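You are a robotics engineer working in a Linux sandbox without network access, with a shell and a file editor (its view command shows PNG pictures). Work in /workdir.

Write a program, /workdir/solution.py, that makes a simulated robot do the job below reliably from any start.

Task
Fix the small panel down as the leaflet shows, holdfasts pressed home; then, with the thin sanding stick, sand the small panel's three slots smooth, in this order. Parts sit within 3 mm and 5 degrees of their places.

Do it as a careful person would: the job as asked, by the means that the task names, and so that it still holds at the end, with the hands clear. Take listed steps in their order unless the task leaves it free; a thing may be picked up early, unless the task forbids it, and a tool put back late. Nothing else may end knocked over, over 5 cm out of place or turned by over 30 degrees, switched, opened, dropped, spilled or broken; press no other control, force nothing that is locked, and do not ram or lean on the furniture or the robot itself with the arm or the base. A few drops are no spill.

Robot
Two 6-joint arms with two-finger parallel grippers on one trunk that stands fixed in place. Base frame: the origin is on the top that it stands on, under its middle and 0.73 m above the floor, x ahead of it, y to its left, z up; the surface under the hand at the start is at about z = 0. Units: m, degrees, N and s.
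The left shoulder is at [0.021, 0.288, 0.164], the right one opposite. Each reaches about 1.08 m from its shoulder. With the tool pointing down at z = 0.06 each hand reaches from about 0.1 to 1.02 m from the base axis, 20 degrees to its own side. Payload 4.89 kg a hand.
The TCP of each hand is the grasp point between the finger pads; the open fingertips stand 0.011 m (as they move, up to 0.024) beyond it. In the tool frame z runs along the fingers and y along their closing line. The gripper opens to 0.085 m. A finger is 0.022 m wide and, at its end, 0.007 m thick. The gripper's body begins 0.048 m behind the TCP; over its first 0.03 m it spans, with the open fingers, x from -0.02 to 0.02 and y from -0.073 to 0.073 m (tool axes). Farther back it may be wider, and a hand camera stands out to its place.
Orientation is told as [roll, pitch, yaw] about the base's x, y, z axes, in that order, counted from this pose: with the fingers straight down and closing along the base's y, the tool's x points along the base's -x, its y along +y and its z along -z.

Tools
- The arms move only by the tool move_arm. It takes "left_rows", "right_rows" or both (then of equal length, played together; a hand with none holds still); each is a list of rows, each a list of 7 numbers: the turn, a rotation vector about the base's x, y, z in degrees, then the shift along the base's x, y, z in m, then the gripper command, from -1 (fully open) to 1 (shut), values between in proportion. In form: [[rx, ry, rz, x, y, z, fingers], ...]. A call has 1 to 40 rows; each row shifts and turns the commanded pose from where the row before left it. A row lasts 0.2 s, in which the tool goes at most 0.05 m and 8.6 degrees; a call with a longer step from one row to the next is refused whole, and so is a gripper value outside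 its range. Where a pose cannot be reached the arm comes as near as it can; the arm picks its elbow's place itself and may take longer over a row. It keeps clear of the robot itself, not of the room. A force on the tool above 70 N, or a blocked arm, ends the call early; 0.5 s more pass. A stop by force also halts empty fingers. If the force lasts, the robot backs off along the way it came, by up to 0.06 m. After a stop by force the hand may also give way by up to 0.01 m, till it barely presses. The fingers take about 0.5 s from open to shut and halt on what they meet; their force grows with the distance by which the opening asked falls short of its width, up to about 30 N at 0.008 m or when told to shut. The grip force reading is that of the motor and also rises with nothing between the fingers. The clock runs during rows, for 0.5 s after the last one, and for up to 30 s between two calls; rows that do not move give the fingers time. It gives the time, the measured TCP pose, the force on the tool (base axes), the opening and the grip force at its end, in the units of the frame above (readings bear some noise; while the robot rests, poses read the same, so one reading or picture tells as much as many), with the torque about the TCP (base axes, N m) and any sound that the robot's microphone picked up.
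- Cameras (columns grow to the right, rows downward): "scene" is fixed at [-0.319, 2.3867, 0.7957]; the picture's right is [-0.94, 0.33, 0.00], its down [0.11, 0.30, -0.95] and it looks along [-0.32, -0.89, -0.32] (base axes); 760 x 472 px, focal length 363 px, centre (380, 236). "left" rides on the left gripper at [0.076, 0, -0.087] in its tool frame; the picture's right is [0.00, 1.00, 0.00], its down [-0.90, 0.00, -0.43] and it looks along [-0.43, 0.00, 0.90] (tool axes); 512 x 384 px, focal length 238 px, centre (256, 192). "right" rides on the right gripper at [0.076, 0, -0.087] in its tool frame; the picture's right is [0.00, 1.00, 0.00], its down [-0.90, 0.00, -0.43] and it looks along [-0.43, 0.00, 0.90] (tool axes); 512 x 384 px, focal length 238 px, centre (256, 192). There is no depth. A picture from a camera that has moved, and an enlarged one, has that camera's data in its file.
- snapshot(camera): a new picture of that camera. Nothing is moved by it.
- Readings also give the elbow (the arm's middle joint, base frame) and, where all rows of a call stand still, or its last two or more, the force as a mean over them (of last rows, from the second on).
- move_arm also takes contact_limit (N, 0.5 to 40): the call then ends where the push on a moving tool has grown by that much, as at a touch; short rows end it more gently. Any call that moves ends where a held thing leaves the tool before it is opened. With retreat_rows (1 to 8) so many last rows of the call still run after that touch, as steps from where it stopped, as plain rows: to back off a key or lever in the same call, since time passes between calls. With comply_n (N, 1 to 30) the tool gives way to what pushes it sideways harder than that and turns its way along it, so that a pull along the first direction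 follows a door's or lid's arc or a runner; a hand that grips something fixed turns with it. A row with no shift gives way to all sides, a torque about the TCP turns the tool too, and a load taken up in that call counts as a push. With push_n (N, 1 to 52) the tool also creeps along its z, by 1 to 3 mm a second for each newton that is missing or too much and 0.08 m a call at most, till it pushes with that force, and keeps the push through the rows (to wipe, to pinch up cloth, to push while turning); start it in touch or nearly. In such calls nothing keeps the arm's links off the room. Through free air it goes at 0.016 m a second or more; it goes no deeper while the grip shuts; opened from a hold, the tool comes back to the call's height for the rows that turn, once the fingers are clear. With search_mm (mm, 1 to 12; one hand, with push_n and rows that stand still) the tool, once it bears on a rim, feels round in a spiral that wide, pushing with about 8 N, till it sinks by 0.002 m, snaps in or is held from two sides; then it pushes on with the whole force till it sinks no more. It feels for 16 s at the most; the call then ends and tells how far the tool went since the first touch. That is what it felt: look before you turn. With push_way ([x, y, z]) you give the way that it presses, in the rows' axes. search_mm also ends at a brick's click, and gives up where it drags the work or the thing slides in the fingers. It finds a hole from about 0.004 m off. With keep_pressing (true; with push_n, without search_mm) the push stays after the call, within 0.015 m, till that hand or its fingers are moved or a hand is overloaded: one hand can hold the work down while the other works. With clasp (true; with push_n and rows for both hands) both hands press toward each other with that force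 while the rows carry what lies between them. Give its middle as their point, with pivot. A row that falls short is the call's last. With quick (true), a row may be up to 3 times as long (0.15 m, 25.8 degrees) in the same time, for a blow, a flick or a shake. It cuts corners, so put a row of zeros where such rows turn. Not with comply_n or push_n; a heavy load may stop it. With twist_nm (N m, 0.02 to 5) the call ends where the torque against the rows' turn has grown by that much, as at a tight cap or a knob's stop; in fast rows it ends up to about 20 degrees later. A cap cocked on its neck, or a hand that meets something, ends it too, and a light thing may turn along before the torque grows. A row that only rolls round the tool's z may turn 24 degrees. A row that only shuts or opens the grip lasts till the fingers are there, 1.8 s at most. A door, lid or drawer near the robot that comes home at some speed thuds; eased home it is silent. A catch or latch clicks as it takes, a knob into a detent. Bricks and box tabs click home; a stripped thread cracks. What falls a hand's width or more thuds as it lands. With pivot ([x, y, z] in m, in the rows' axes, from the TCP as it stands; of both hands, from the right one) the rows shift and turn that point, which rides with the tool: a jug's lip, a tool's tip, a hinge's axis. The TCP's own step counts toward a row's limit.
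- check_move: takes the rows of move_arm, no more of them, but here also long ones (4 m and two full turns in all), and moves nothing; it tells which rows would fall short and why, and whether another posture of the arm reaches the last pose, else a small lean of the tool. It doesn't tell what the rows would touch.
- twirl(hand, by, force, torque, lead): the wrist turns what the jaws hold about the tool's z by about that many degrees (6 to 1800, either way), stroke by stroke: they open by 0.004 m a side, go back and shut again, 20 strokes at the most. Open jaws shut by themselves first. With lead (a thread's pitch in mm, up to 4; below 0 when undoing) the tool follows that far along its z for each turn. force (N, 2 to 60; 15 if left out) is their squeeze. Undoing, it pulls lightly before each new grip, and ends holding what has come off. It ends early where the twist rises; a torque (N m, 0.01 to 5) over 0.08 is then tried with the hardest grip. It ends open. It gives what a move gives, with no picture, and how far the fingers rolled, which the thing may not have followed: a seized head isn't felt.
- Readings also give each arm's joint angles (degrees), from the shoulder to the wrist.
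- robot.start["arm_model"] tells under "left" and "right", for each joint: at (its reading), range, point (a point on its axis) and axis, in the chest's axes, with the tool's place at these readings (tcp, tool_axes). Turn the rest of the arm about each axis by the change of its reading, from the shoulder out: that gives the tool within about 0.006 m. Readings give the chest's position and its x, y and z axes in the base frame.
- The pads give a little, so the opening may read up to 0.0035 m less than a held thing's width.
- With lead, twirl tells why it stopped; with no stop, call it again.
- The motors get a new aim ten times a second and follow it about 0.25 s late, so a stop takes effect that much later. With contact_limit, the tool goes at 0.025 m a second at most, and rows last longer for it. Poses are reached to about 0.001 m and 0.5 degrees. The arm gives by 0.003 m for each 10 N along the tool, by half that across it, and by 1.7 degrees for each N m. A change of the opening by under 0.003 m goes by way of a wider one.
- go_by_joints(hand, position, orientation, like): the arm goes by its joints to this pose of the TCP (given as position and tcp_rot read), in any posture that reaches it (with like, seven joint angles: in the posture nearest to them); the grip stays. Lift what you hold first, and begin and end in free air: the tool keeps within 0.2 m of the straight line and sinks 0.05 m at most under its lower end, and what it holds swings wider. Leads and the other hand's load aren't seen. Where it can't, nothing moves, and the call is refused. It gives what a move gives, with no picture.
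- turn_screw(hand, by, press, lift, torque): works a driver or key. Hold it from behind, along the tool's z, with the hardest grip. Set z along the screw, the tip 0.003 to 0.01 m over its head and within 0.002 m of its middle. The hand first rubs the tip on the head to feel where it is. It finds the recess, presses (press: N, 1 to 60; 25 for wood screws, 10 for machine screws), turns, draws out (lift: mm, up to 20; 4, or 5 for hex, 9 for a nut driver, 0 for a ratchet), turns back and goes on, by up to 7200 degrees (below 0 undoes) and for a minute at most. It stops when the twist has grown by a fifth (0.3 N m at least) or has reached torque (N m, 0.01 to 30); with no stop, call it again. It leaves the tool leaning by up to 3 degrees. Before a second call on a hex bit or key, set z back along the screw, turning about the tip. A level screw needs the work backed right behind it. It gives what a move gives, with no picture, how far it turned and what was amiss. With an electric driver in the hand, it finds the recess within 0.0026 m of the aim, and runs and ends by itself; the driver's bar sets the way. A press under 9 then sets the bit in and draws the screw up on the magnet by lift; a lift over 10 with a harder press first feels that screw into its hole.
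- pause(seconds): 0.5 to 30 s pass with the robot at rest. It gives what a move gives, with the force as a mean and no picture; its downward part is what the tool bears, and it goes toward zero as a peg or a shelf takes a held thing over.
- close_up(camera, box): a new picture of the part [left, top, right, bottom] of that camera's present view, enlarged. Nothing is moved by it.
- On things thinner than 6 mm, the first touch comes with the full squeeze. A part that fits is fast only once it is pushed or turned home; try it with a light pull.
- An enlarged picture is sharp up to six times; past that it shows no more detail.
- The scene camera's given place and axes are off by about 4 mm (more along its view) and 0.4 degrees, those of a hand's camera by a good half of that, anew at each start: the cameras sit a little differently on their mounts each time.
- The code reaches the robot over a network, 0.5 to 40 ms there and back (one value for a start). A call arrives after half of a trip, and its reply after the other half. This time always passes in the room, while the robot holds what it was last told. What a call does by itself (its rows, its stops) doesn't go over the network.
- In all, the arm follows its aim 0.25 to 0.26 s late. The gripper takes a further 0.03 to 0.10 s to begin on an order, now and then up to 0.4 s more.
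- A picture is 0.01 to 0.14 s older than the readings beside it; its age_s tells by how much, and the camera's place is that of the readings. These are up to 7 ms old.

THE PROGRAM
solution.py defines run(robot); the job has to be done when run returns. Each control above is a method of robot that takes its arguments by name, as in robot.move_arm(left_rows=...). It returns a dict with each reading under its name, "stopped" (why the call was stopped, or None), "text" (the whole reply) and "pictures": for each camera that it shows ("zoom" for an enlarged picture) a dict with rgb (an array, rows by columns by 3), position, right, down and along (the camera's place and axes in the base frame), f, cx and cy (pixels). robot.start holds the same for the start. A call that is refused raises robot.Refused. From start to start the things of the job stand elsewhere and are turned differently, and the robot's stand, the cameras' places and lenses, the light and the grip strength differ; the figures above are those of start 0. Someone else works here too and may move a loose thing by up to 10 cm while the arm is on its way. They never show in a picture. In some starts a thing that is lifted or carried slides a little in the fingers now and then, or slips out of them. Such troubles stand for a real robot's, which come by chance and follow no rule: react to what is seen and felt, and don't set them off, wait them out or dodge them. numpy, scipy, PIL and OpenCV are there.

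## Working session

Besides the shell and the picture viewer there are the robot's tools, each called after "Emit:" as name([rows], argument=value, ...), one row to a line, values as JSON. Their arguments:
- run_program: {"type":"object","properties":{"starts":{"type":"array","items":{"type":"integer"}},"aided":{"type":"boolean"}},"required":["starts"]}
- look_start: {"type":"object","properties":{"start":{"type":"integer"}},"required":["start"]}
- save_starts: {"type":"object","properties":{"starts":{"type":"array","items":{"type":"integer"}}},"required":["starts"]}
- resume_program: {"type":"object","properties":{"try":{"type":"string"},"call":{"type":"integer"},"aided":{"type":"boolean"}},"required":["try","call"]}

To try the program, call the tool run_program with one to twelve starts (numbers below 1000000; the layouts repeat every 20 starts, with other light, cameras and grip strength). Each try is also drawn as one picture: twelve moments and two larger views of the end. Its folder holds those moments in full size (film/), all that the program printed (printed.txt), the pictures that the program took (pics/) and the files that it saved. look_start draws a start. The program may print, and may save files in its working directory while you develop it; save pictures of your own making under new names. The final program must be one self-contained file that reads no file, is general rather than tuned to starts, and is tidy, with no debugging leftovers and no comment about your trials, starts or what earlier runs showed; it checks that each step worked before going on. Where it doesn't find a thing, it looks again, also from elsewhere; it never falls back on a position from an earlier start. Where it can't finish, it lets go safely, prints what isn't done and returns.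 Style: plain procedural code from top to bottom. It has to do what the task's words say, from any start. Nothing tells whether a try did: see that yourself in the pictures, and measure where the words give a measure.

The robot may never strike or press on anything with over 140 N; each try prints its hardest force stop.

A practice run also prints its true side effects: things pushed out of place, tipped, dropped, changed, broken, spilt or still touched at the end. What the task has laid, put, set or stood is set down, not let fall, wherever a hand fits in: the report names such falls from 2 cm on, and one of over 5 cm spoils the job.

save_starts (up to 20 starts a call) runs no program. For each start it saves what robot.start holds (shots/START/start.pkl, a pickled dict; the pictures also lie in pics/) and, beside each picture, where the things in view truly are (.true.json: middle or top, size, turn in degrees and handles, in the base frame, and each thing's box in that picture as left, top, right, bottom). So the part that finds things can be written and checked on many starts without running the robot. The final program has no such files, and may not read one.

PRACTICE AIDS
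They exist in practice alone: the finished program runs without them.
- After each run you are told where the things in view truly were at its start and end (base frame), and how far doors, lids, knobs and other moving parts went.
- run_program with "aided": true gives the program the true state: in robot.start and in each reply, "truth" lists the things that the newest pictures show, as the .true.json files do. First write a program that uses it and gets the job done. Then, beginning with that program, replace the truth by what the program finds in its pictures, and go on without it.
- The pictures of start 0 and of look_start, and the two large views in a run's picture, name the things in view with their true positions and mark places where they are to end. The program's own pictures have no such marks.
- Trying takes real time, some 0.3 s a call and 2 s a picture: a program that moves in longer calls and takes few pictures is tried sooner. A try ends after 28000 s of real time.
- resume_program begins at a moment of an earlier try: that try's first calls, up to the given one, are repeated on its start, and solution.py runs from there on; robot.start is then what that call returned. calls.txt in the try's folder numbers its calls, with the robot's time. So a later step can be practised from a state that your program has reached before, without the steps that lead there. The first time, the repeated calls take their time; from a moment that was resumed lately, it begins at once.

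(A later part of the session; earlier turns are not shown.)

```bash
cd /workdir && wc -l src/*.py && cat src/1_shapes.py src/2_arm.py
```

```text
  142 src/1_shapes.py
  289 src/2_arm.py
  485 src/3_vision.py
  181 src/4_survey.py
  470 src/5_handling.py
  354 src/6_job.py
 1921 total
"""Fix the small panel down on the base board as the leaflet shows, then sand its three slots.

Poses are 4 x 4 matrices in the base frame; lengths are in metres, angles in degrees.
"""
import itertools
from contextlib import suppress

import cv2
import numpy as np
from scipy.ndimage import gaussian_filter, gaussian_filter1d, map_coordinates, maximum_filter, uniform_filter1d
from scipy.optimize import least_squares
from scipy.spatial import ConvexHull
from scipy.spatial.transform import Rotation

HANDS = ("left", "right")
SIDE = {"left": 1, "right": -1}
OTHER = {"left": "right", "right": "left"}
S = {}  # what the program knows: robot, newest readings, camera mounts, things, loads


# ---------------------------------------------------------------- poses

def shift(x=0.0, y=0.0, z=0.0):
    pose = np.eye(4)
    pose[:3, 3] = x, y, z
    return pose


def turn(x=0.0, y=0.0, z=0.0):
    """Pose for a rotation vector in degrees."""
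    pose = np.eye(4)
    pose[:3, :3] = Rotation.from_rotvec([x, y, z], degrees=True).as_matrix()
    return pose


def inverse(pose):
    return np.linalg.inv(pose)


def apply(pose, points):
    return np.asarray(points, float) @ pose[:3, :3].T + pose[:3, 3]


def unit(vector):
    return np.asarray(vector, float) / np.linalg.norm(vector)


def heading(pose):
    return np.degrees(np.arctan2(pose[1, 0], pose[0, 0]))


def difference(a, b):
    """Rotation vector and shift, in base axes, that lead from pose a to pose b."""
    return Rotation.from_matrix(b[:3, :3] @ a[:3, :3].T).as_rotvec(degrees=True), b[:3, 3] - a[:3, 3]


def apart(a, b):
    """Distance and angle between two poses."""
    angle, way = difference(a, b)
    return np.linalg.norm(way), np.linalg.norm(angle)


DOWN = turn(y=180)  # fingers straight down, closing along y
GOLDEN_ANGLE = np.pi * (3 - np.sqrt(5))  # in radians; steps of it spread points evenly round a centre


# ---------------------------------------------------------------- shapes, as lists of convex parts

def box(xs, ys, zs):
    return np.array(list(itertools.product(xs, ys, zs)), float)


def rod(start, end, radius, end_radius=None):
    start, end = np.array(start, float), np.array(end, float)
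    along = unit(end - start)
    across = unit(np.cross(along, [0, 1, 0]))
    angles = np.arange(16)[:, None] * np.pi / 8
    ring = np.cos(angles) * across + np.sin(angles) * np.cross(along, across)
    return np.vstack([start + radius * ring, end + (end_radius or radius) * ring])


# The board's frame lies in its top, x pointing away from the robot. Blocks and panel have their
# origin in the middle of their underside; a holdfast and the stick at their lower tip.
BOARD_HEIGHT, BLOCK_HEIGHT, PANEL_HEIGHT, STAND_HEIGHT = 0.025, 0.05, 0.02, 0.05
PINS = [(x, y) for x in (-0.07, 0.03) for y in (-0.109, 0.109)]
SCREWS = [(x, y) for x in (-0.105, 0.105) for y in (-0.155, 0.155)]
HOLES = [(0.0818, -0.099), (0.0818, 0.099)]
WORK_X = -0.02
SLOTS, SLOT_HALF_WIDTH, SLOT_HALF_LENGTH = (-0.066, 0.0, 0.066), 0.011, 0.0425
SHANK_LENGTH, SHANK_RADIUS, PAD_HEIGHT = 0.123, 0.0065, 0.091
HOOK = np.array([(0, 0, 0.1135), (-0.016, 0, 0.115), (-0.031, 0, 0.1095), (-0.04, 0, 0.098)])
BALANCE = {"holdfast": 0.072, "stick": 0.108}  # they balance about this far from their tips
STICK_LENGTH, PAPER_LENGTH, PAPER_RADIUS = 0.2, 0.09, 0.0067
STAND_HOLES = [(-0.075, 0.012), (0.0, 0.012), (0.07, 0.012)]

PARTS = {
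    "board": [box((-0.12, 0.12), (-0.17, 0.17), (-BOARD_HEIGHT, 0))]
             + [rod((x, y, 0), (x, y, 0.02), 0.006) for x, y in PINS],
    "block": [box((-0.08, 0.08), (-0.028, 0.028), (0, BLOCK_HEIGHT)),
              np.vstack([box((-0.042, 0.042), (0.012, 0.028), (BLOCK_HEIGHT, 0.059)),
                         box((-0.039, 0.039), (0.0155, 0.0245), (0.064,))])],
    "panel": [box((s * 0.0425, s * 0.0805), (-0.135, 0.135), (0, PANEL_HEIGHT)) for s in (-1, 1)]
             + [box((s * 0.0495, s * 0.0735), (-0.159, 0.159), (0.005, 0.015)) for s in (-1, 1)]
             + [box((-0.0425, 0.0425), (y - 0.022, y + 0.022), (0, PANEL_HEIGHT))
                for y in (-0.099, -0.033, 0.033, 0.099)],
    "holdfast": [np.vstack([rod((0, 0, 0), (0, 0, 0.004), 0.0045, SHANK_RADIUS),
                            rod((0, 0, 0.12), (0, 0, SHANK_LENGTH), SHANK_RADIUS, 0.0045)]),
                 *[rod(start, end, 0.005) for start, end in zip(HOOK, HOOK[1:])],
                 box((-0.053, -0.029), (-0.01, 0.01), (PAD_HEIGHT, PAD_HEIGHT + 0.005))],
    "stick": [box((-0.009, 0.009), (-0.0075, 0.0075), (PAPER_LENGTH, STICK_LENGTH)),
              rod((0, 0, 0), (0, 0, PAPER_LENGTH), PAPER_RADIUS)],
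    "stand": [box((-0.1, 0.1), (-0.045, 0.045), (0, STAND_HEIGHT))],
    "leaflet": [np.vstack([box((-0.0965, 0.0965), (-0.21, 0.21), (0,)), box((0.057,), (-0.21, 0.21), (0.265,))])],
}
FACES = {kind: [np.unique(ConvexHull(part).equations.round(6), axis=0) for part in parts]
         for kind, parts in PARTS.items()}


def kind_of(name):
    return name.split()[0]


def depth_outside(kind, points):
    """How far points, in a thing's own frame, lie outside it."""
    return np.min([(points @ faces[:, :3].T + faces[:, 3]).max(-1) for faces in FACES[kind]], axis=0)


def skin(kind):
    """Points spread over a thing's surface, and some in its core."""
    corners = np.vstack(PARTS[kind])
    axes = [np.linspace(a, b, int((b - a) / 0.012) + 2) for a, b in zip(corners.min(0), corners.max(0))]
    grid = box(*axes)
    shanks = [np.linspace(part[:16].mean(0), part[-16:].mean(0), 12) for part in PARTS[kind] if len(part) >= 32]
    return np.vstack([corners, grid[abs(depth_outside(kind, grid)) < 0.002], [part.mean(0) for part in PARTS[kind]]] + shanks)


def top_face(pose):
    """The turn about a block's length, in quarters, that names its uppermost face: 0 if it stands upright."""
    return max((0, 90, 180, 270), key=lambda angle: (pose @ turn(x=angle))[2, 2])


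SKIN = {kind: skin(kind) for kind in PARTS}


# ---------------------------------------------------------------- the robot's own shape

OPEN = 0.085
WALL_X = 0.745
WRIST = 0.242  # the wrist centre lies so far behind the TCP
CAMERA_AT = np.array([0.076, 0.0, -0.087])


def fingertip(width):
    """How far the fingertips stand beyond the TCP at this opening."""
    return np.sqrt(0.0575 ** 2 - (width / 2 - 0.0055) ** 2) - 0.033


def chain(start, end, radius, count):
    return np.column_stack([np.linspace(start, end, count), np.full(count, radius)])


def balls_at(points):
    return np.column_stack([points, np.zeros(len(points))])


def gripper_balls(width):
    """Balls (x, y, z, radius) that fill the gripper, in the tool frame."""
    tip, half = fingertip(width), width / 2
    balls = [chain((0, 0, -0.115), (0, 0, -0.19), 0.04, 4), chain((0, -0.015, -0.071), (0, 0.015, -0.071), 0.023, 3),
             [[-0.042, 0, -0.102, 0.025], [0.081, 0, -0.098, 0.021], [0.052, 0, -0.115, 0.012]]]
    for s in (-1, 1):
        pad = s * (half + 0.004)
        balls += [chain((x, pad, tip - 0.004), (x, pad, tip - 0.034), 0.004, 6) for x in (-0.007, 0, 0.007)]
        balls += [chain((0, s * (half + 0.007), tip - 0.012), (0, s * (half + 0.007), tip - 0.034), 0.007, 3),
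                  chain((0, s * (half + 0.016), tip - 0.05), (0, s * (0.046 + half / 4), -0.078), 0.017, 4),
                  chain((0, s * (half + 0.008), tip - 0.055), (0, s * 0.013, -0.078), 0.018, 3)]
    return np.vstack(balls)


def arm_plane(hand, position, along):
    """Wrist centre, the arm's forward and inward directions and the axis of its second wrist joint."""
    wrist = position - WRIST * along
    out = (wrist - S["shoulder"][hand])[:2]
    bearing = np.arctan2(out[1], out[0]) + SIDE[hand] * np.arcsin(0.134 / max(np.linalg.norm(out), 0.135))
    forward = np.array([np.cos(bearing), np.sin(bearing), 0])
    inward = SIDE[hand] * np.array([np.sin(bearing), -np.cos(bearing), 0])
    return wrist, forward, inward, SIDE[hand] * unit(np.cross(inward, along))


def wrist_roll(hand, pose):
    """The last joint's angle at this tool pose."""
    axis = arm_plane(hand, pose[:3, 3], pose[:3, 2])[3]
    return SIDE[hand] * np.degrees(np.arctan2(-axis @ pose[:3, 1], -axis @ pose[:3, 0]))


def pose_with_roll(hand, position, along, roll):
    axis = arm_plane(hand, position, along)[3]
    pose = shift(*position)
    pose[:3, :3] = np.column_stack([-axis, np.cross(axis, along), along])
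    return pose @ turn(z=-SIDE[hand] * roll)


def arm_balls(hand, pose, width):
    """Balls that fill the hand and forearm, balls that fill the rest, and whether the joints allow the pose."""
    along, shoulder = pose[:3, 2], S["shoulder"][hand]
    wrist, forward, inward, axis = arm_plane(hand, pose[:3, 3], along)
    second = wrist - 0.1 * axis
    first = second - 0.127 * inward
    out, up = (first - shoulder) @ forward, first[2] - shoulder[2]
    bend = np.arccos(np.clip((out ** 2 + up ** 2 - 0.425 ** 2 - 0.392 ** 2) / (2 * 0.425 * 0.392), -1, 1))
    lean = np.arctan2(out, up) - np.arctan2(0.392 * np.sin(bend), 0.425 + 0.392 * np.cos(bend))
    elbow = shoulder + 0.425 * (np.sin(lean) * forward + [0, 0, np.cos(lean)])
    nod = np.degrees(lean + bend + np.arctan2(axis[2], axis @ forward))
    allowed = (15 < np.degrees(bend) < 157 and -60 < nod < 265 and -0.82 < along @ inward < 0.94
               and abs(wrist_roll(hand, pose)) < 173 and np.linalg.norm((wrist - shoulder)[:2]) > 0.19)
    gripper = gripper_balls(width)
    gripper[:, :3] = apply(pose, gripper[:, :3])
    outer = np.vstack([gripper, chain(wrist + 0.03 * along, wrist - 0.03 * along, 0.044, 3),
                       chain(second - 0.025 * axis, wrist, 0.043, 5), chain(first - 0.02 * inward, second, 0.044, 6),
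                       chain(first, elbow, 0.042, 12)])
    cap = [[*(shoulder + 0.19 * inward + 0.04 * (np.cos(a) * forward + [0, 0, np.sin(a)])), 0.026] for a in np.arange(10) * np.pi / 5]
    inner = np.vstack([chain(shoulder * [1, 1, 0], shoulder, 0.07, 4), cap,
                       chain(shoulder, shoulder + 0.16 * inward, 0.064, 5),
                       chain(shoulder + 0.138 * inward, elbow + 0.138 * inward, 0.052, 11),
                       chain(elbow, elbow + 0.16 * inward, 0.06, 5)])
    return outer, inner, allowed


MAST = chain((0, 0, 0), (-0.04, 0, 0.9), 0.05, 20)


def gap(balls, others):
    return (np.linalg.norm(balls[:, None, :3] - others[:, :3], axis=2) - balls[:, 3:] - others[:, 3]).min()


def room_around(balls, ignore):
    """The least distance from these balls to the things on the bench and to the wall."""
    room = WALL_X - (balls[:, 0] + balls[:, 3]).max()
    for name, pose in S["things"].items():
        near = balls[np.linalg.norm(balls[:, :3] - pose[:3, 3], axis=1) < 0.45]
        if name not in ignore and len(near):
            room = min(room, (depth_outside(kind_of(name), apply(inverse(pose), near[:, :3])) - near[:, 3]).min())
    return room


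def robot_balls(hand):
    return np.vstack(arm_balls(hand, tool_pose(hand), grip_width(hand))[:2])


def clearance(hand, pose, width, ignore=(), load=None, other=None):
    """The least distance that an arm and its load (name, pose in the hand) would keep from everything.
    The places of fingers and load are known better than the arm's, so their distances count for more."""
    outer, inner, allowed = arm_balls(hand, pose, width)
    if not allowed:
        return -1.0
    other = robot_balls(OTHER[hand]) if other is None else other
    fingers, bulky = outer[outer[:, 3] < 0.01], outer[outer[:, 3] > 0.01]
    room = min(3 * room_around(fingers, ignore), room_around(bulky, ignore), (bulky[:, 2] - bulky[:, 3]).min(),
               0.006 + 8 * (fingers[:, 2] - fingers[:, 3]).min(),
               gap(bulky[:-6], inner) - 0.01, gap(bulky, MAST) - 0.01, gap(np.vstack([bulky, inner]), other) - 0.01)
    if load:
        points = balls_at(apply(pose @ load[1], SKIN[kind_of(load[0])]))
        room = min(room, 2 * room_around(points, ignore), 2 * points[:, 2].min(),
                   gap(points[::3], np.vstack([inner, MAST, other[other[:, 3] > 0.01]])) - 0.01)
    return room


# ---------------------------------------------------------------- moving

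class Trouble(Exception):
    """A step did not go as it should."""


def call(control, **arguments):
    try:
        reply = getattr(S["robot"], control)(**arguments)
    except S["robot"].Refused as why:
        raise Trouble(f"the robot refused a call: {why}")
    if "left_position" in reply:
        S["now"] = reply
    return reply


def tool_pose(hand):
    pose = shift(*S["now"][hand + "_position"])
    pose[:3, :3] = Rotation.from_euler("xyz", S["now"][hand + "_tcp_rot"], degrees=True).as_matrix()
    return pose @ DOWN


def load_pose(hand):
    return tool_pose(hand) @ S["load"][hand][1]


def grip_width(hand):
    return S["now"][hand + "_grip_width"]


def force(hand):
    return np.array(S["now"][hand + "_contact_force"])


def rows_through(hand, start, poses):
    fingers = 1 - S["opening"][hand] / (OPEN / 2)
    return [[*map(float, np.concatenate(difference(a, b))), fingers] for a, b in zip([start] + poses, poses)]


def play(hand, poses, rest=0, **options):
    """Takes the tool through these poses, one row each, then rests for some rows."""
    rows = rows_through(hand, tool_pose(hand), poses + poses[-1:] * rest)
    for first in range(0, len(rows), 40):
        reply = call("move_arm", **{hand + "_rows": rows[first:first + 40]}, **options)
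        log("   ", hand, len(rows), options, tool_pose(hand)[:3, 3], "F", force(hand), "w", grip_width(hand), [line for line in reply["text"].split("\n") if not line.startswith(("clock", "left", "right", "chest"))] or "")
        if reply["stopped"]:
            break
    return reply


def line(start, goal, step=0.02):
    """Poses along the straight way from start to goal."""
    angle, way = difference(start, goal)
    count = int(max(np.linalg.norm(way) / step, np.linalg.norm(angle) / 5)) + 1
    return [shift(*(start[:3, 3] + way * t)) @ turn(*(angle * t)) @ shift(*-start[:3, 3]) @ start
            for t in np.arange(1, count + 1) / count]


def sweep(hand, start, goal):
    """Poses along the straight way from start to goal, with the wrist turning within its range."""
    rolls = wrist_roll(hand, start), wrist_roll(hand, goal)
    count = int(max(np.divide(apart(start, goal), (0.035, 7.5)).max(), abs(rolls[0] - rolls[1]) / 7.5)) + 1
    while count < 200:
        poses = [pose_with_roll(hand, (1 - t) * start[:3, 3] + t * goal[:3, 3],
                                unit((1 - t) * start[:3, 2] + t * goal[:3, 2]), (1 - t) * rolls[0] + t * rolls[1])
                 for t in np.arange(1, count + 1) / count]
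        excess = max(np.divide(apart(a, b), (0.035, 7.5)).max() for a, b in zip([start] + poses, poses))
        if excess <= 1:
            return poses
        count = int(count * excess) + 1
    return None


def within_reach(hand, poses):
    rows = rows_through(hand, tool_pose(hand), poses[::-(len(poses) // 40 + 1)][::-1])
    return hand + " hand would fall short" not in call("check_move", **{hand + "_rows": rows})


def go_straight(hand, goal, step, **options):
    """Takes the tool straight to the goal, if the arm can follow. Tells why it was stopped, if it was."""
    poses = line(tool_pose(hand), goal, step)
    if apart(tool_pose(hand), goal)[0] > 0.005 and not within_reach(hand, poses):
        raise Trouble(f"the {hand} hand cannot reach that far")
    return play(hand, poses, rest=2, **options)["stopped"]


def straight(hand, goal, step=0.012):
    stopped = go_straight(hand, goal, step)
    if stopped:
        raise Trouble(f"the {hand} hand was stopped: {stopped}")


def guarded(hand, goal, limit=6.0, step=0.005):
    """Goes straight towards the goal until something is touched. Tells how much of the way is left."""
    go_straight(hand, goal, step, contact_limit=limit)
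    return apart(tool_pose(hand), goal)[0]


def set_opening(hand, width):
    S["opening"][hand] = width
    play(hand, [tool_pose(hand)], rest=3)
    return grip_width(hand)


def settle(hand, goal):
    """A short straight move, corrected until the readings agree with the goal."""
    for _ in range(4):
        straight(hand, goal, 0.02)
        if np.less(apart(tool_pose(hand), goal), (0.0005, 0.25)).all():
            break


def raised(pose, height):
    return shift(z=max(height - pose[2, 3], 0)) @ pose


def way_out(pose, is_free):
    """A pose close by that can be reached from this one, and from which the hand can rise."""
    for distance, rise, bearing in [(0, 0, 0), *itertools.product((0.04, 0.08, 0.13), (0.03, 0.005), (0, 1, -1, 2, -2, 4))]:
        out = shift(distance * np.cos(bearing * np.pi / 4), distance * np.sin(bearing * np.pi / 4), rise) @ pose
        if is_free(line(pose, out) + line(out, raised(out, 0.24), 0.03)):
            return out
    return pose


def routes(hand, start, goal, is_free):
    """Ways from start to goal, the low and direct ones first."""
    roll = (wrist_roll(hand, start) + wrist_roll(hand, goal)) / 2
    middle = (start[1, 3] + goal[1, 3]) / 2
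    first, last = way_out(start, is_free), way_out(goal, is_free)
    for via in (None, (0.34, middle), (0.42, middle), (0.38, start[1, 3]), (0.36, 0.3 * SIDE[hand]), (0.25, 0.0)):
        for height in (0, 0.1, 0.13, 0.16, 0.19, 0.22, 0.25, 0.28, 0.31, 0.35, 0.41):
            if 0 < height <= min(start[2, 3], goal[2, 3]):
                continue
            stops = [start, first, raised(first, height), raised(last, height), last, goal]
            if via:
                place = np.array([*via, max(height, (start[2, 3] + goal[2, 3]) / 2)])
                stops.insert(3, pose_with_roll(hand, place, np.array([0, 0, -1.0]), roll))
            legs = [sweep(hand, a, b) for a, b in zip(stops, stops[1:]) if not np.allclose(a, b)]
            if None not in legs:
                yield sum(legs, []) or [goal]


def travel(hand, goal):
    """Takes a hand to a pose by a way that keeps clear of everything."""
    start, other = tool_pose(hand), robot_balls(OTHER[hand])

    def room(pose):
        return clearance(hand, pose, grip_width(hand), load=S["load"][hand], other=other)

    def is_free(poses):
        """Near the two ends, the way need not be roomier than they are."""
        return all(room(pose) > min([margin] + [there - 0.003 + growth * apart(pose, end)[0] for end, there in ends]) for pose in poses)

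    ends = [(end, room(end)) for end in (start, goal)]
    for margin, growth in ((0.03, 0.25), (0.015, 0.1), (0.005, 0.03)):
        for poses in routes(hand, start, goal, is_free):
            if is_free(poses) and within_reach(hand, poses):
                log("travel", hand, goal[:3, 3], "margin", margin, "rows", len(poses), "top", max(p[2, 3] for p in poses), "ends", ends[0][1], ends[1][1])
                stopped = play(hand, poses, rest=2)["stopped"]
                if stopped or not np.less(apart(tool_pose(hand), goal), (0.012, 4)).all():
                    raise Trouble(f"the {hand} hand did not get through: {stopped or 'it fell short'}")
                return
    raise Trouble(f"the {hand} hand has no free way")
```

```bash
cd /workdir && cat src/5_handling.py
```

```text
# ---------------------------------------------------------------- choosing a grip

HOVER = 0.09
LIFT = {"block": 0.026, "panel": 0.026, "holdfast": 0.035, "stick": 0.055}
WIDTH = {"block": 0.056, "panel": 0.044, "holdfast": 0.013, "stick": 0.015}
# Holdfasts and the stick are used hanging from the fingers, held by the head.
HEAD_GRASP = {"holdfast": shift(-0.004, 0, 0.12) @ DOWN, "stick": shift(z=0.158) @ DOWN}
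HEAD_OPENING = 0.036
# By a block's top face: its width for the fingers, and the tilt at which it is set down so as to tip nearer to upright.
BLOCK_WIDTH = {0: 0.056, 90: 0.05, 180: 0.056, 270: 0.064}
TURNING_UP = {0: 0, 90: -35, 180: 125, 270: 35}


def can_pass(kind, grasp):
    """Whether a hand with this grasp leaves the other room to take the thing by its head."""
    hands = [gripper_balls(0.03), gripper_balls(HEAD_OPENING)]
    for balls, pose in zip(hands, (grasp, HEAD_GRASP[kind])):
        balls[:, :3] = apply(pose, balls[:, :3])
    return min(gap(a[a[:, 3] > 0.01], b) for a, b in (hands, hands[::-1])) > 0.006 and gap(*hands) > 0.002


def fits_round(kind, grasp, opening):
    """Whether the open gripper gets to a grasp without touching the thing itself."""
    balls = gripper_balls(opening)
    return all((depth_outside(kind, apply(grasp @ shift(z=z), balls[:, :3])) - balls[:, 3]).min() > 0.002
               for z in (0.004, -0.006, -0.016, -0.03))


def side_grasps(kind, pose, hand, corner):
    """Ways to hold a thin thing across its length, with the fingertips just past its axis.
    As a last resort the fingertips, less open than it is wide, only press on it from above."""
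    across = unit(np.cross(pose[2, :3], [0, 0, 1]))
    level = np.eye(4)
    level[:3, :3] = np.column_stack([[0, 0, 1], across, np.cross([0, 0, 1], across)])
    offsets = (0, -0.006, 0.005, -0.014, -0.03, -0.045, -0.06) + ((0.015,) if kind == "holdfast" else (-0.09, 0.03, 0.055, 0.08))
    for off, spare, lean in itertools.product(offsets, (0.021, 0.011, -0.004), (0, 10, -10, 25, -25, 50, -50)):
        tip = shift(z=BALANCE[kind] + off) @ level @ turn(x=lean) @ shift(z=corner + (0.009 if spare < 0 else -0.003))
        awkward = min(abs(off) * 200, 5.5) + (spare < 0.02) + 11 * (spare < 0) + np.sqrt(abs(lean)) * 0.8
        if spare > 0 or abs(lean) < 30:
            yield tip @ hand @ shift(z=-fingertip(WIDTH[kind])), WIDTH[kind] + spare, awkward


def grasps(name):
    """Ways to hold a thing: tool pose in its frame, opening beforehand, and how awkward each is."""
    kind, pose = kind_of(name), S["things"][name]
    for flip, tilt in itertools.product((0, 180), (0, 15, -15, 30, -30, 45, -45, 58, -58)):
        hand = turn(z=flip) @ turn(y=tilt) @ DOWN
        corner = 0.011 * np.sin(np.radians(abs(tilt)))
        if kind == "block":
            face = top_face(pose)
            top = shift(z=BLOCK_WIDTH[face] / 2) @ turn(x=face) @ shift(z=0.025) if face % 180 else shift(z=0.025) @ turn(x=face) @ shift(z=0.022)
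            for x, spare in itertools.product((0, 0.02, -0.02) + (0.04, -0.04) * (face != 270), (0.018, 0.008)):
                yield top @ shift(x) @ hand, BLOCK_WIDTH[face] + spare, abs(tilt) / 30 + abs(x) * 30 + (spare < 0.01)
        if kind == "panel" and abs(tilt) <= 30:
            for y in (-0.033, 0.033):
                yield shift(0, y, 0.003 + corner) @ hand @ shift(z=-fingertip(WIDTH[kind])), 0.054, abs(tilt) / 15
        if kind in HEAD_GRASP and upright(pose, 60) and abs(tilt) <= 15 and (kind == "stick" or flip == 0):
            yield HEAD_GRASP[kind] @ inverse(DOWN) @ hand, HEAD_OPENING, abs(tilt) / 5
        if kind in HEAD_GRASP and not upright(pose, 10):
            for grasp, opening, awkward in side_grasps(kind, pose, hand, corner):
                yield grasp, opening, awkward + abs(tilt) / 15


def from_the_side(kind, grasp):
    return kind in HEAD_GRASP and abs(grasp[2, 2]) < 0.9


def off_balance(kind, grasp):
    """Whether a grasp is only good for sliding a holdfast, since it would swing down if lifted."""
    return kind == "holdfast" and from_the_side(kind, grasp) and apply(grasp, (0, 0, 0.024))[2] < BALANCE[kind] - 0.024


def hover_over(pose):
    return pose @ shift(z=-HOVER)


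def room_to_work(hand, name, pose, grasp, opening):
    """The room that an arm has to grip a thing of this pose, to get there and to lift it, with the other arm parked."""
    other = np.vstack(arm_balls(OTHER[hand], parking(OTHER[hand]), OPEN)[:2])
    room, there = np.inf, pose @ grasp
    for tool, load in ((there, None), (there @ shift(z=-HOVER / 3), None), (hover_over(there), None),
                       (shift(z=LIFT[kind_of(name)]) @ there, (name, inverse(grasp)))):
        if room > 0:
            room = min(room, clearance(hand, tool, opening, S["things"] if load else [name], load, other))
    return room


def failures_near(tool):
    """How often gripping or letting go has gone wrong at about this tool pose."""
    return sum(np.less(apart(tool, failed), (0.015, 12)).all() for failed in S["failed poses"])


def best_grasp(names, targets=(None,)):
    """The roomiest way to take one of the things so that the hand can also bring it to one of the targets:
    its score, and name, hand, grasp, opening and target (None if there is no way)."""
    best, best_score = None, -1.0
    options = [(awkward, name, grasp, opening) for name in names for grasp, opening, awkward in grasps(name)]
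    for awkward, name, grasp, opening in sorted(options, key=lambda option: option[0]):
        if 0.02 - 0.004 * awkward < best_score:
            break
        kind, pose = kind_of(name), S["things"][name] @ grasp
        if from_the_side(kind, grasp):
            if pose[2, 2] > 0.1 or opening > WIDTH[kind] and not fits_round(kind, grasp, opening):
                continue
            awkward += 2 * (not can_pass(kind, grasp))
        awkward += 3 * failures_near(pose)
        for hand in HANDS if 0.02 - 0.004 * awkward > best_score else ():
            room_here = room_to_work(hand, name, S["things"][name], grasp, opening)
            for target in () if room_here < 0.003 else (None,) if from_the_side(kind, grasp) else targets:
                room = room_here if target is None else min(room_here, room_to_work(hand, name, target, grasp, opening))
                reach = np.linalg.norm(pose[:3, 3] - S["shoulder"][hand])
                strain = abs(wrist_roll(hand, pose)) / 1e5 + reach / 400 + max(reach - 0.68, 0) / 16
                score = min(room, 0.02) - 0.004 * awkward - strain
                if room > 0.003 and score > best_score:
                    best, best_score = (name, hand, grasp, opening, target), score
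    log("grasp", best and (best[0], best[1], (S["things"][best[0]] @ best[2])[:3, 2], best[2][:3, 3], best[3]), round(best_score, 4))
    return best_score, best


# ---------------------------------------------------------------- taking and setting down

IN_HAND = (0.5, 6, 0.5, 0.008, 0.0005, 0.005)
BY_THE_SIDE = (5, 6, 0.7, 0.008, 0.0007, 0.004)
BY_THE_HEAD = (0.7, 6, 5, 0.005, 0.0005, 0.005)


def picture_of(hand, name):
    return look(hand, corners(name, S["things"][name], 0.02))


def check_place(name, pictures):
    """Measures a thing anew near where it was seen before."""
    known = S["things"][name]
    pose, share = refit(name, known, pictures)
    if name == "stick":  # its four sides look nearly alike
        pose = min((pose @ turn(z=angle) for angle in range(0, 360, 90)), key=lambda turned: apart(turned, known)[1])
    log("check", name, round(share, 2), difference(known, pose))
    if share < 0.8 * SOUGHT[kind_of(name)][1]:
        raise Trouble(f"the {kind_of(name)} is not where it was")
    S["things"][name] = pose
    return pose


def has_slipped(hand):
    return grip_width(hand) < 0.65 * WIDTH[kind_of(S["load"][hand][0])]


def check_grip(hand):
    if has_slipped(hand):
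        raise Trouble(f"the {kind_of(S['load'][hand][0])} has slipped out of the fingers")


def hold(hand, name, pose):
    """Notes that a hand holds a thing of this pose. The pads set a thin thing's axis midway between them,
    and the stick's flat sides along them."""
    held = inverse(tool_pose(hand)) @ pose
    if kind_of(name) in HEAD_GRASP:
        along = unit(held[:3, 2] * [1, 0, 1])
        sides = [s * way for s in (-1, 1) for way in (np.array([0, 1, 0]), np.cross([0, 1, 0], along))]
        across = max(sides, key=held[:3, 0].dot) if name == "stick" else unit(np.cross(held[:3, 1], along))
        held[:3] = np.column_stack([across, np.cross(along, across), along, held[:3, 3] * [1, 0, 1]])
    S["load"][hand] = name, held
    S["things"].pop(name, None)
    S["fast"].discard(name)


def squeeze(hand, name, pose):
    """Shuts the fingers on a thing that has this pose, and checks that they hold it."""
    width = BLOCK_WIDTH[top_face(pose)] if kind_of(name) == "block" else WIDTH[kind_of(name)]
    if not -0.005 < set_opening(hand, 0.0) - width < 0.0045:
        raise Trouble(f"the fingers did not get hold of the {kind_of(name)}")
    hold(hand, name, pose)


def measure_load(hand, give=IN_HAND):
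    """Measures how a thing sits in the fingers: with the hand's own camera, a thin one with both cameras."""
    check_grip(hand)
    name, pose = S["load"][hand][0], load_pose(hand)
    pictures, pivot = [look(hand)], tool_pose(hand) @ shift(z=0.015)
    if kind_of(name) in HEAD_GRASP:
        pictures.append(look(OTHER[hand], corners(name, pose, 0.015)))
    fitted, share = fit(name, pose, pictures, give, pivot=pivot)
    for swing in (10, -10, 20, -20) if share < 0.65 else ():
        other = fit(name, pivot @ turn(y=swing) @ inverse(pivot) @ pose, pictures, give, pivot=pivot)
        fitted, share = other if other[1] > share + 0.1 else (fitted, share)
    log("in hand", name, round(share, 2), difference(pose, fitted))
    if share < 0.35:
        raise Trouble(f"the {kind_of(name)} does not sit in the fingers as it should")
    hold(hand, name, fitted)


def grip(name, hand, grasp, opening):
    """Goes over a thing, measures it from close by and grips it. Tells whether there was still room for that."""
    kind = kind_of(name)
    park(OTHER[hand])
    S["opening"][hand] = OPEN
    hover = hover_over(S["things"][name] @ grasp)
    pictures = []
    if kind in HEAD_GRASP:
        lookout = max((shift(z=0.05) @ hover @ shift(y=side) for side in (-0.06, 0.06)), key=lambda pose: clearance(hand, pose, OPEN))
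        travel(hand, lookout)
        pictures.append(picture_of(hand, name))
    travel(hand, hover)
    goal = check_place(name, pictures + [picture_of(hand, name)]) @ grasp
    if room_to_work(hand, name, S["things"][name], grasp, opening) < 0:
        return False
    set_opening(hand, opening)
    settle(hand, hover_over(goal))
    deeper = 0.0065 * from_the_side(kind, grasp)  # a thin thing is gripped as deep as the fingers can go
    if guarded(hand, goal @ shift(z=deeper), 4.0) > max(deeper + 0.001, 0.0035):
        raise Trouble(f"the fingers touched something on their way to the {kind}")
    settle(hand, tool_pose(hand) @ shift(z=-0.0012) if S["now"]["stopped"] else goal @ shift(z=deeper))
    share = fit(name, S["things"][name], [look(hand)], (1, 1, 3, 0.004, 0.004, 0.001), 0.004)[1]
    log("before closing", round(share, 2))
    if share < 0.45:
        raise Trouble(f"the {kind} is not between the fingers")
    (squeeze if opening > WIDTH[kind] else hold)(hand, name, S["things"][name])
    S["stick taken"] |= kind == "stick"
    return True


def on_the_bench(x, y):
    return 0.12 < x < 0.6 and abs(y - S["things"]["board"][1, 3]) < 0.52


def in_easy_reach(x, y):
    """Whether a place is far enough from trunk and shoulders to be reached from above."""
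    return x > 0.19 and np.hypot(x - 0.06, abs(y) - 0.42) > 0.29


def first_free(hand, ways):
    """The first of these ways, each a list of tool poses, that leaves hand and load no less room than they have."""
    start, other = shift(z=0.0015) @ tool_pose(hand), robot_balls(OTHER[hand])

    def room(tool):
        return clearance(hand, tool, grip_width(hand), load=S["load"][hand], other=other)

    least = min(room(start) - 0.002, 0.006)
    for stops in ways:
        if all(room(tool) > least for a, b in zip([start] + stops, stops) for tool in line(a, b, 0.006)):
            log("way", difference(start, stops[0]))
            return stops
    release(hand, grip_width(hand) + 0.01)
    raise Trouble("there is no way out for the gripped thing")


def slide_clear(hand, pressing):
    """Slides a thing, gripped or only pressed on, to where there is more room round its middle, and lets go."""
    (name, held), start = S["load"][hand], shift(z=0.0015) @ tool_pose(hand)
    options = []
    for distance, bearing, angle in itertools.product((0.02, 0.04, 0.07, 0.1, 0.14), np.arange(12) * np.pi / 6, (0,) if pressing else (0, -25, 25)):
        goal = shift(*start[:3, 3] + [distance * np.cos(bearing), distance * np.sin(bearing), 0]) @ turn(z=angle) @ shift(*-start[:3, 3]) @ start
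        middle = apply(goal @ held, (0, 0, BALANCE[kind_of(name)]))
        if on_the_bench(*middle[:2]) and in_easy_reach(*middle[:2]):
            headroom = room_around(chain(middle, middle + [0, 0, 0.25], np.linspace(0, 0.06, 6), 6), ())
            options.append((min(headroom, 0.05) - distance / 6 - abs(angle) / 5000, [goal]))
    goal = first_free(hand, [way for _, way in sorted(options, key=lambda option: -option[0])])[0]
    if pressing:
        play(hand, [tool_pose(hand)] * 5 + line(tool_pose(hand), shift(z=-0.0015) @ goal, 0.005), push_n=5, push_way=[0, 0, -1])
    else:
        guarded(hand, goal, 5.0)
        guarded(hand, shift(z=-tool_pose(hand)[2, 3]) @ tool_pose(hand), 4.0, 0.003)
    release(hand, grip_width(hand) + 0.012 * (not pressing))


def draw_out(hand):
    """Draws a thin thing out from under or between others, as far as is needed to lift it."""
    start, along = shift(z=0.0015) @ tool_pose(hand), load_pose(hand)[:3, 2]
    ways = [along, -along] + [np.array([np.cos(bearing), np.sin(bearing), 0.04]) for bearing in np.arange(12) * np.pi / 6]
    outs = [start] + [shift(*distance * way) @ start for distance in (0.02, 0.045, 0.075, 0.11) for way in ways]
    out = first_free(hand, [[out, shift(z=0.09) @ out] for out in outs])[0]
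    if out is not start:
        guarded(hand, out, 8.0)


def take(names, targets=(None,)):
    """Lifts one of these things, in a grip that serves for one of the targets. Gives hand, opening and target."""
    for _ in range(4):
        choice = best_grasp(names, targets)[1]
        if not choice:
            break
        name, hand, grasp, opening, target = choice
        kind = kind_of(name)
        S["failed poses"].append(S["things"][name] @ grasp)  # until it has worked
        if not grip(name, hand, grasp, opening):
            continue
        if opening < WIDTH[kind] or off_balance(kind, grasp):
            slide_clear(hand, opening < WIDTH[kind])
            continue
        if kind in HEAD_GRASP:
            draw_out(hand)
        straight(hand, shift(z=LIFT[kind]) @ tool_pose(hand))
        check_grip(hand)
        S["failed poses"].pop()
        if kind not in HEAD_GRASP:
            measure_load(hand)
        return hand, opening, target
    raise Trouble(f"there is no way to grip the {kind_of(names[0])}")


def release(hand, opening):
    """Opens the fingers and draws the hand back along them."""
    if S["load"][hand]:
        S["things"][S["load"][hand][0]] = load_pose(hand)
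    S["load"][hand] = None
    set_opening(hand, opening)
    straight(hand, hover_over(tool_pose(hand)))


def carry(hand, pose):
    travel(hand, pose @ inverse(S["load"][hand][1]))


def line_up(hand, pose):
    settle(hand, pose @ inverse(S["load"][hand][1]))


def height_over(hand, target):
    return load_pose(hand)[2, 3] - target[2, 3]


def lower(hand, target, height, limit=10.0):
    """Lets the load down onto its seat from some height above. Tells how far above it the load stays."""
    line_up(hand, shift(z=height) @ target)
    guarded(hand, shift(z=-height - 0.009) @ tool_pose(hand), limit)
    check_grip(hand)
    log("lowered", difference(target, load_pose(hand)))
    return height_over(hand, target)


def let_into_hole(hand, target, height):
    """Lets a hanging load down into its hole from some height above its seat, and tells whether it went in.
    If its tip meets the rim, the hand feels for the hole at places further and further round about."""
    if lower(hand, target, height, 4.0) < 0.01:
        return True
    rim = height_over(hand, target)
    for k in range(1, 32):
        straight(hand, shift(z=rim + 0.004 - height_over(hand, target)) @ tool_pose(hand))
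        radius, angle = 0.0006 * np.sqrt(k), GOLDEN_ANGLE * k
        line_up(hand, shift(radius * np.cos(angle), radius * np.sin(angle), rim + 0.003) @ target)
        guarded(hand, shift(z=-0.008) @ tool_pose(hand), 4.0, 0.001)
        check_grip(hand)
        log("probed", k, difference(target, load_pose(hand))[1])
        if height_over(hand, target) < rim - 0.003:
            guarded(hand, shift(z=-height_over(hand, target) - 0.009) @ tool_pose(hand), 8.0, 0.003)
            log("lowered", difference(target, load_pose(hand)))
            break
    return height_over(hand, target) < 0.01


def free_spot(hand):
    """The nearest pose at which the hand can lay its load on bare bench, with room all round. None if there is none."""
    name, held = S["load"][hand]
    kind, pose = kind_of(name), load_pose(hand)
    if kind == "panel":
        rests = [np.eye(4)]
    elif kind == "block":
        rests = [turn(x=TURNING_UP[top_face(DOWN @ held)])]
    elif by_the_head(hand):
        rests = [turn(y=70) @ turn(z=angle) for angle in (0, 180)]
    else:
        rests = [turn(x=90) @ turn(z=angle) for angle in range(0, 360, 180 if kind == "holdfast" else 90)]
        rests = [min(rests, key=lambda rest: (rest @ inverse(held))[2, 2])]
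    opening = grip_width(hand) + 0.016
    points = np.vstack([SKIN[kind], apply(inverse(held) @ shift(z=0.006), gripper_balls(opening)[:, :3])])
    rests = [shift(z=-apply(rest, points)[:, 2].min()) @ rest for rest in rests]
    options = []
    for x, y, angle, rest in itertools.product(np.arange(0.16, 0.51, 0.04), np.arange(-0.48, 0.49, 0.04), range(0, 360, 30), rests):
        spot = shift(x, y) @ turn(z=angle) @ rest
        middle, wrist = apply(spot, SKIN[kind].mean(0)), apply(spot @ inverse(held), (0, 0, -WRIST - HOVER))
        if on_the_bench(*middle[:2]) and wrist[0] > 0.05:
            options.append((apart(pose, spot) @ np.array([1, 0.001]), in_easy_reach(*middle[:2]), spot))
    options.sort(key=lambda option: option[0])
    for wanted, easy in ((0.06, True), (0.035, True), (0.015, True), (0.015, False)):
        for spot in (option[2] for option in options if option[1] == easy):
            points = apply(spot, SKIN[kind][::5]) * [1, 1, 0] + [0, 0, 0.01]
            if (room_around(balls_at(points), ()) > wanted and not failures_near(spot @ inverse(held))
                    and room_to_work(hand, name, shift(z=0.008) @ spot, inverse(held), opening) > wanted / 4):
                return spot
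    return None


def lay_down(hand):
    """Sets the load down on bare bench, if possible where it is in reach of the hands later too, and lets go of it."""
    spot = as_if(S["things"] | parts_to_be(), free_spot, hand)
    spot = free_spot(hand) if spot is None else spot
    if spot is None:
        raise Trouble(f"there is no room to lay the {kind_of(S['load'][hand][0])} down")
    S["laid down"].add(S["load"][hand][0])
    log("lay down", spot[:3, 3])
    park(OTHER[hand])
    S["failed poses"].append(spot @ inverse(S["load"][hand][1]))  # until it has worked
    carry(hand, shift(z=0.06) @ spot)
    guarded(hand, shift(z=-0.07) @ tool_pose(hand))
    check_grip(hand)
    release(hand, grip_width(hand) + 0.016)
    S["failed poses"].pop()


# ---------------------------------------------------------------- from hand to hand

def by_the_head(hand):
    return S["load"][hand][1][2, 2] < -0.9


def meeting_place(giver):
    """A pose for the load at which the other hand can take it by its head: near, low and over bare bench."""
    kind, grasp, taker = kind_of(S["load"][giver][0]), inverse(S["load"][giver][1]), OTHER[giver]
    options = []
    for x, y, z, lean, spin in itertools.product((0.28, 0.35, 0.42), np.arange(-0.3, 0.31, 0.1), (0.15, 0.2, 0.26),
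                                                 (0, 25, 50), range(0, 360, 30)):
        pose = shift(x, y, z) @ turn(x=-lean * SIDE[taker]) @ turn(z=spin) @ shift(z=-BALANCE[kind])
        giving = pose @ grasp
        if giving[1, 2] * SIDE[giver] < -0.3 and giving[2, 2] < 0.05:
            rolls = wrist_roll(giver, giving), wrist_roll(taker, pose @ HEAD_GRASP[kind]), wrist_roll(giver, tool_pose(giver))
            bare = min(room_around(np.array([[x, y, 0.02, 0]]), ()), 0.07)
            effort = (abs(rolls[0] - rolls[2]) + abs(rolls[1])) / 3000 + abs(giving[0, 2]) / 20 + abs(lean - 25) / 1000
            options.append((z + effort + apart(giving, tool_pose(giver))[0] / 10 - 2 * bare, pose))
    for _, pose in sorted(options, key=lambda option: option[0]):
        ways = {giver: (pose @ grasp, WIDTH[kind]), taker: (pose @ HEAD_GRASP[kind], HEAD_OPENING)}
        balls = {hand: np.vstack(arm_balls(hand, *ways[hand])[:2]) for hand in HANDS}
        if all(clearance(hand, hover_over(ways[hand][0]), OPEN, other=balls[OTHER[hand]]) > 0.02
               and clearance(hand, *ways[hand], other=balls[OTHER[hand]][len(gripper_balls(OPEN)):]) > 0.015
               and clearance(hand, *ways[hand], load=S["load"][hand], other=MAST) > 0.03 for hand in HANDS):
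            log("meeting", pose[:3, 3], pose[:3, 2], pose[:3, 0])
            return pose
    raise Trouble(f"there is no place to pass the {kind} from hand to hand")


def hand_over(giver):
    """Passes the load to the other hand, which takes it by its head. Gives that hand."""
    taker, name = OTHER[giver], S["load"][giver][0]
    kind = kind_of(name)
    carry(giver, meeting_place(giver))
    travel(taker, hover_over(load_pose(giver) @ HEAD_GRASP[kind]))
    measure_load(giver, BY_THE_SIDE)
    goal = load_pose(giver) @ HEAD_GRASP[kind]
    set_opening(taker, HEAD_OPENING)
    settle(taker, hover_over(goal))
    if guarded(taker, goal, 4.0) > 0.004:
        straight(taker, hover_over(goal))
        raise Trouble(f"the fingers touched something on their way to the {kind}'s head")
    settle(taker, goal)
    squeeze(taker, name, load_pose(giver))
    S["load"][giver] = None
    release(giver, 0.05)
    set_opening(giver, OPEN)
    measure_load(taker, BY_THE_HEAD)
    park(giver)
    return taker


def take_by_the_head(names, targets=(None,)):
    """Takes up one of these holdfasts, or the stick, so that it hangs from the fingers. Gives the hand."""
    for _ in range(3):
        hand = take(names, targets)[0]
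        name, held = S["load"][hand]
        if by_the_head(hand):
            return hand
        if can_pass(kind_of(name), inverse(held)):
            return hand_over(hand)
        lay_down(hand)
    raise Trouble(f"the {kind_of(names[0])} cannot be passed from hand to hand")


def watch_load(hand):
    """Brings the other hand's camera to the side of a hanging load."""
    watch(OTHER[hand], S["load"][hand][0], apply(load_pose(hand), [[0, 0, 0], [0, 0, 0.08]]), side_views(OTHER[hand]))
```

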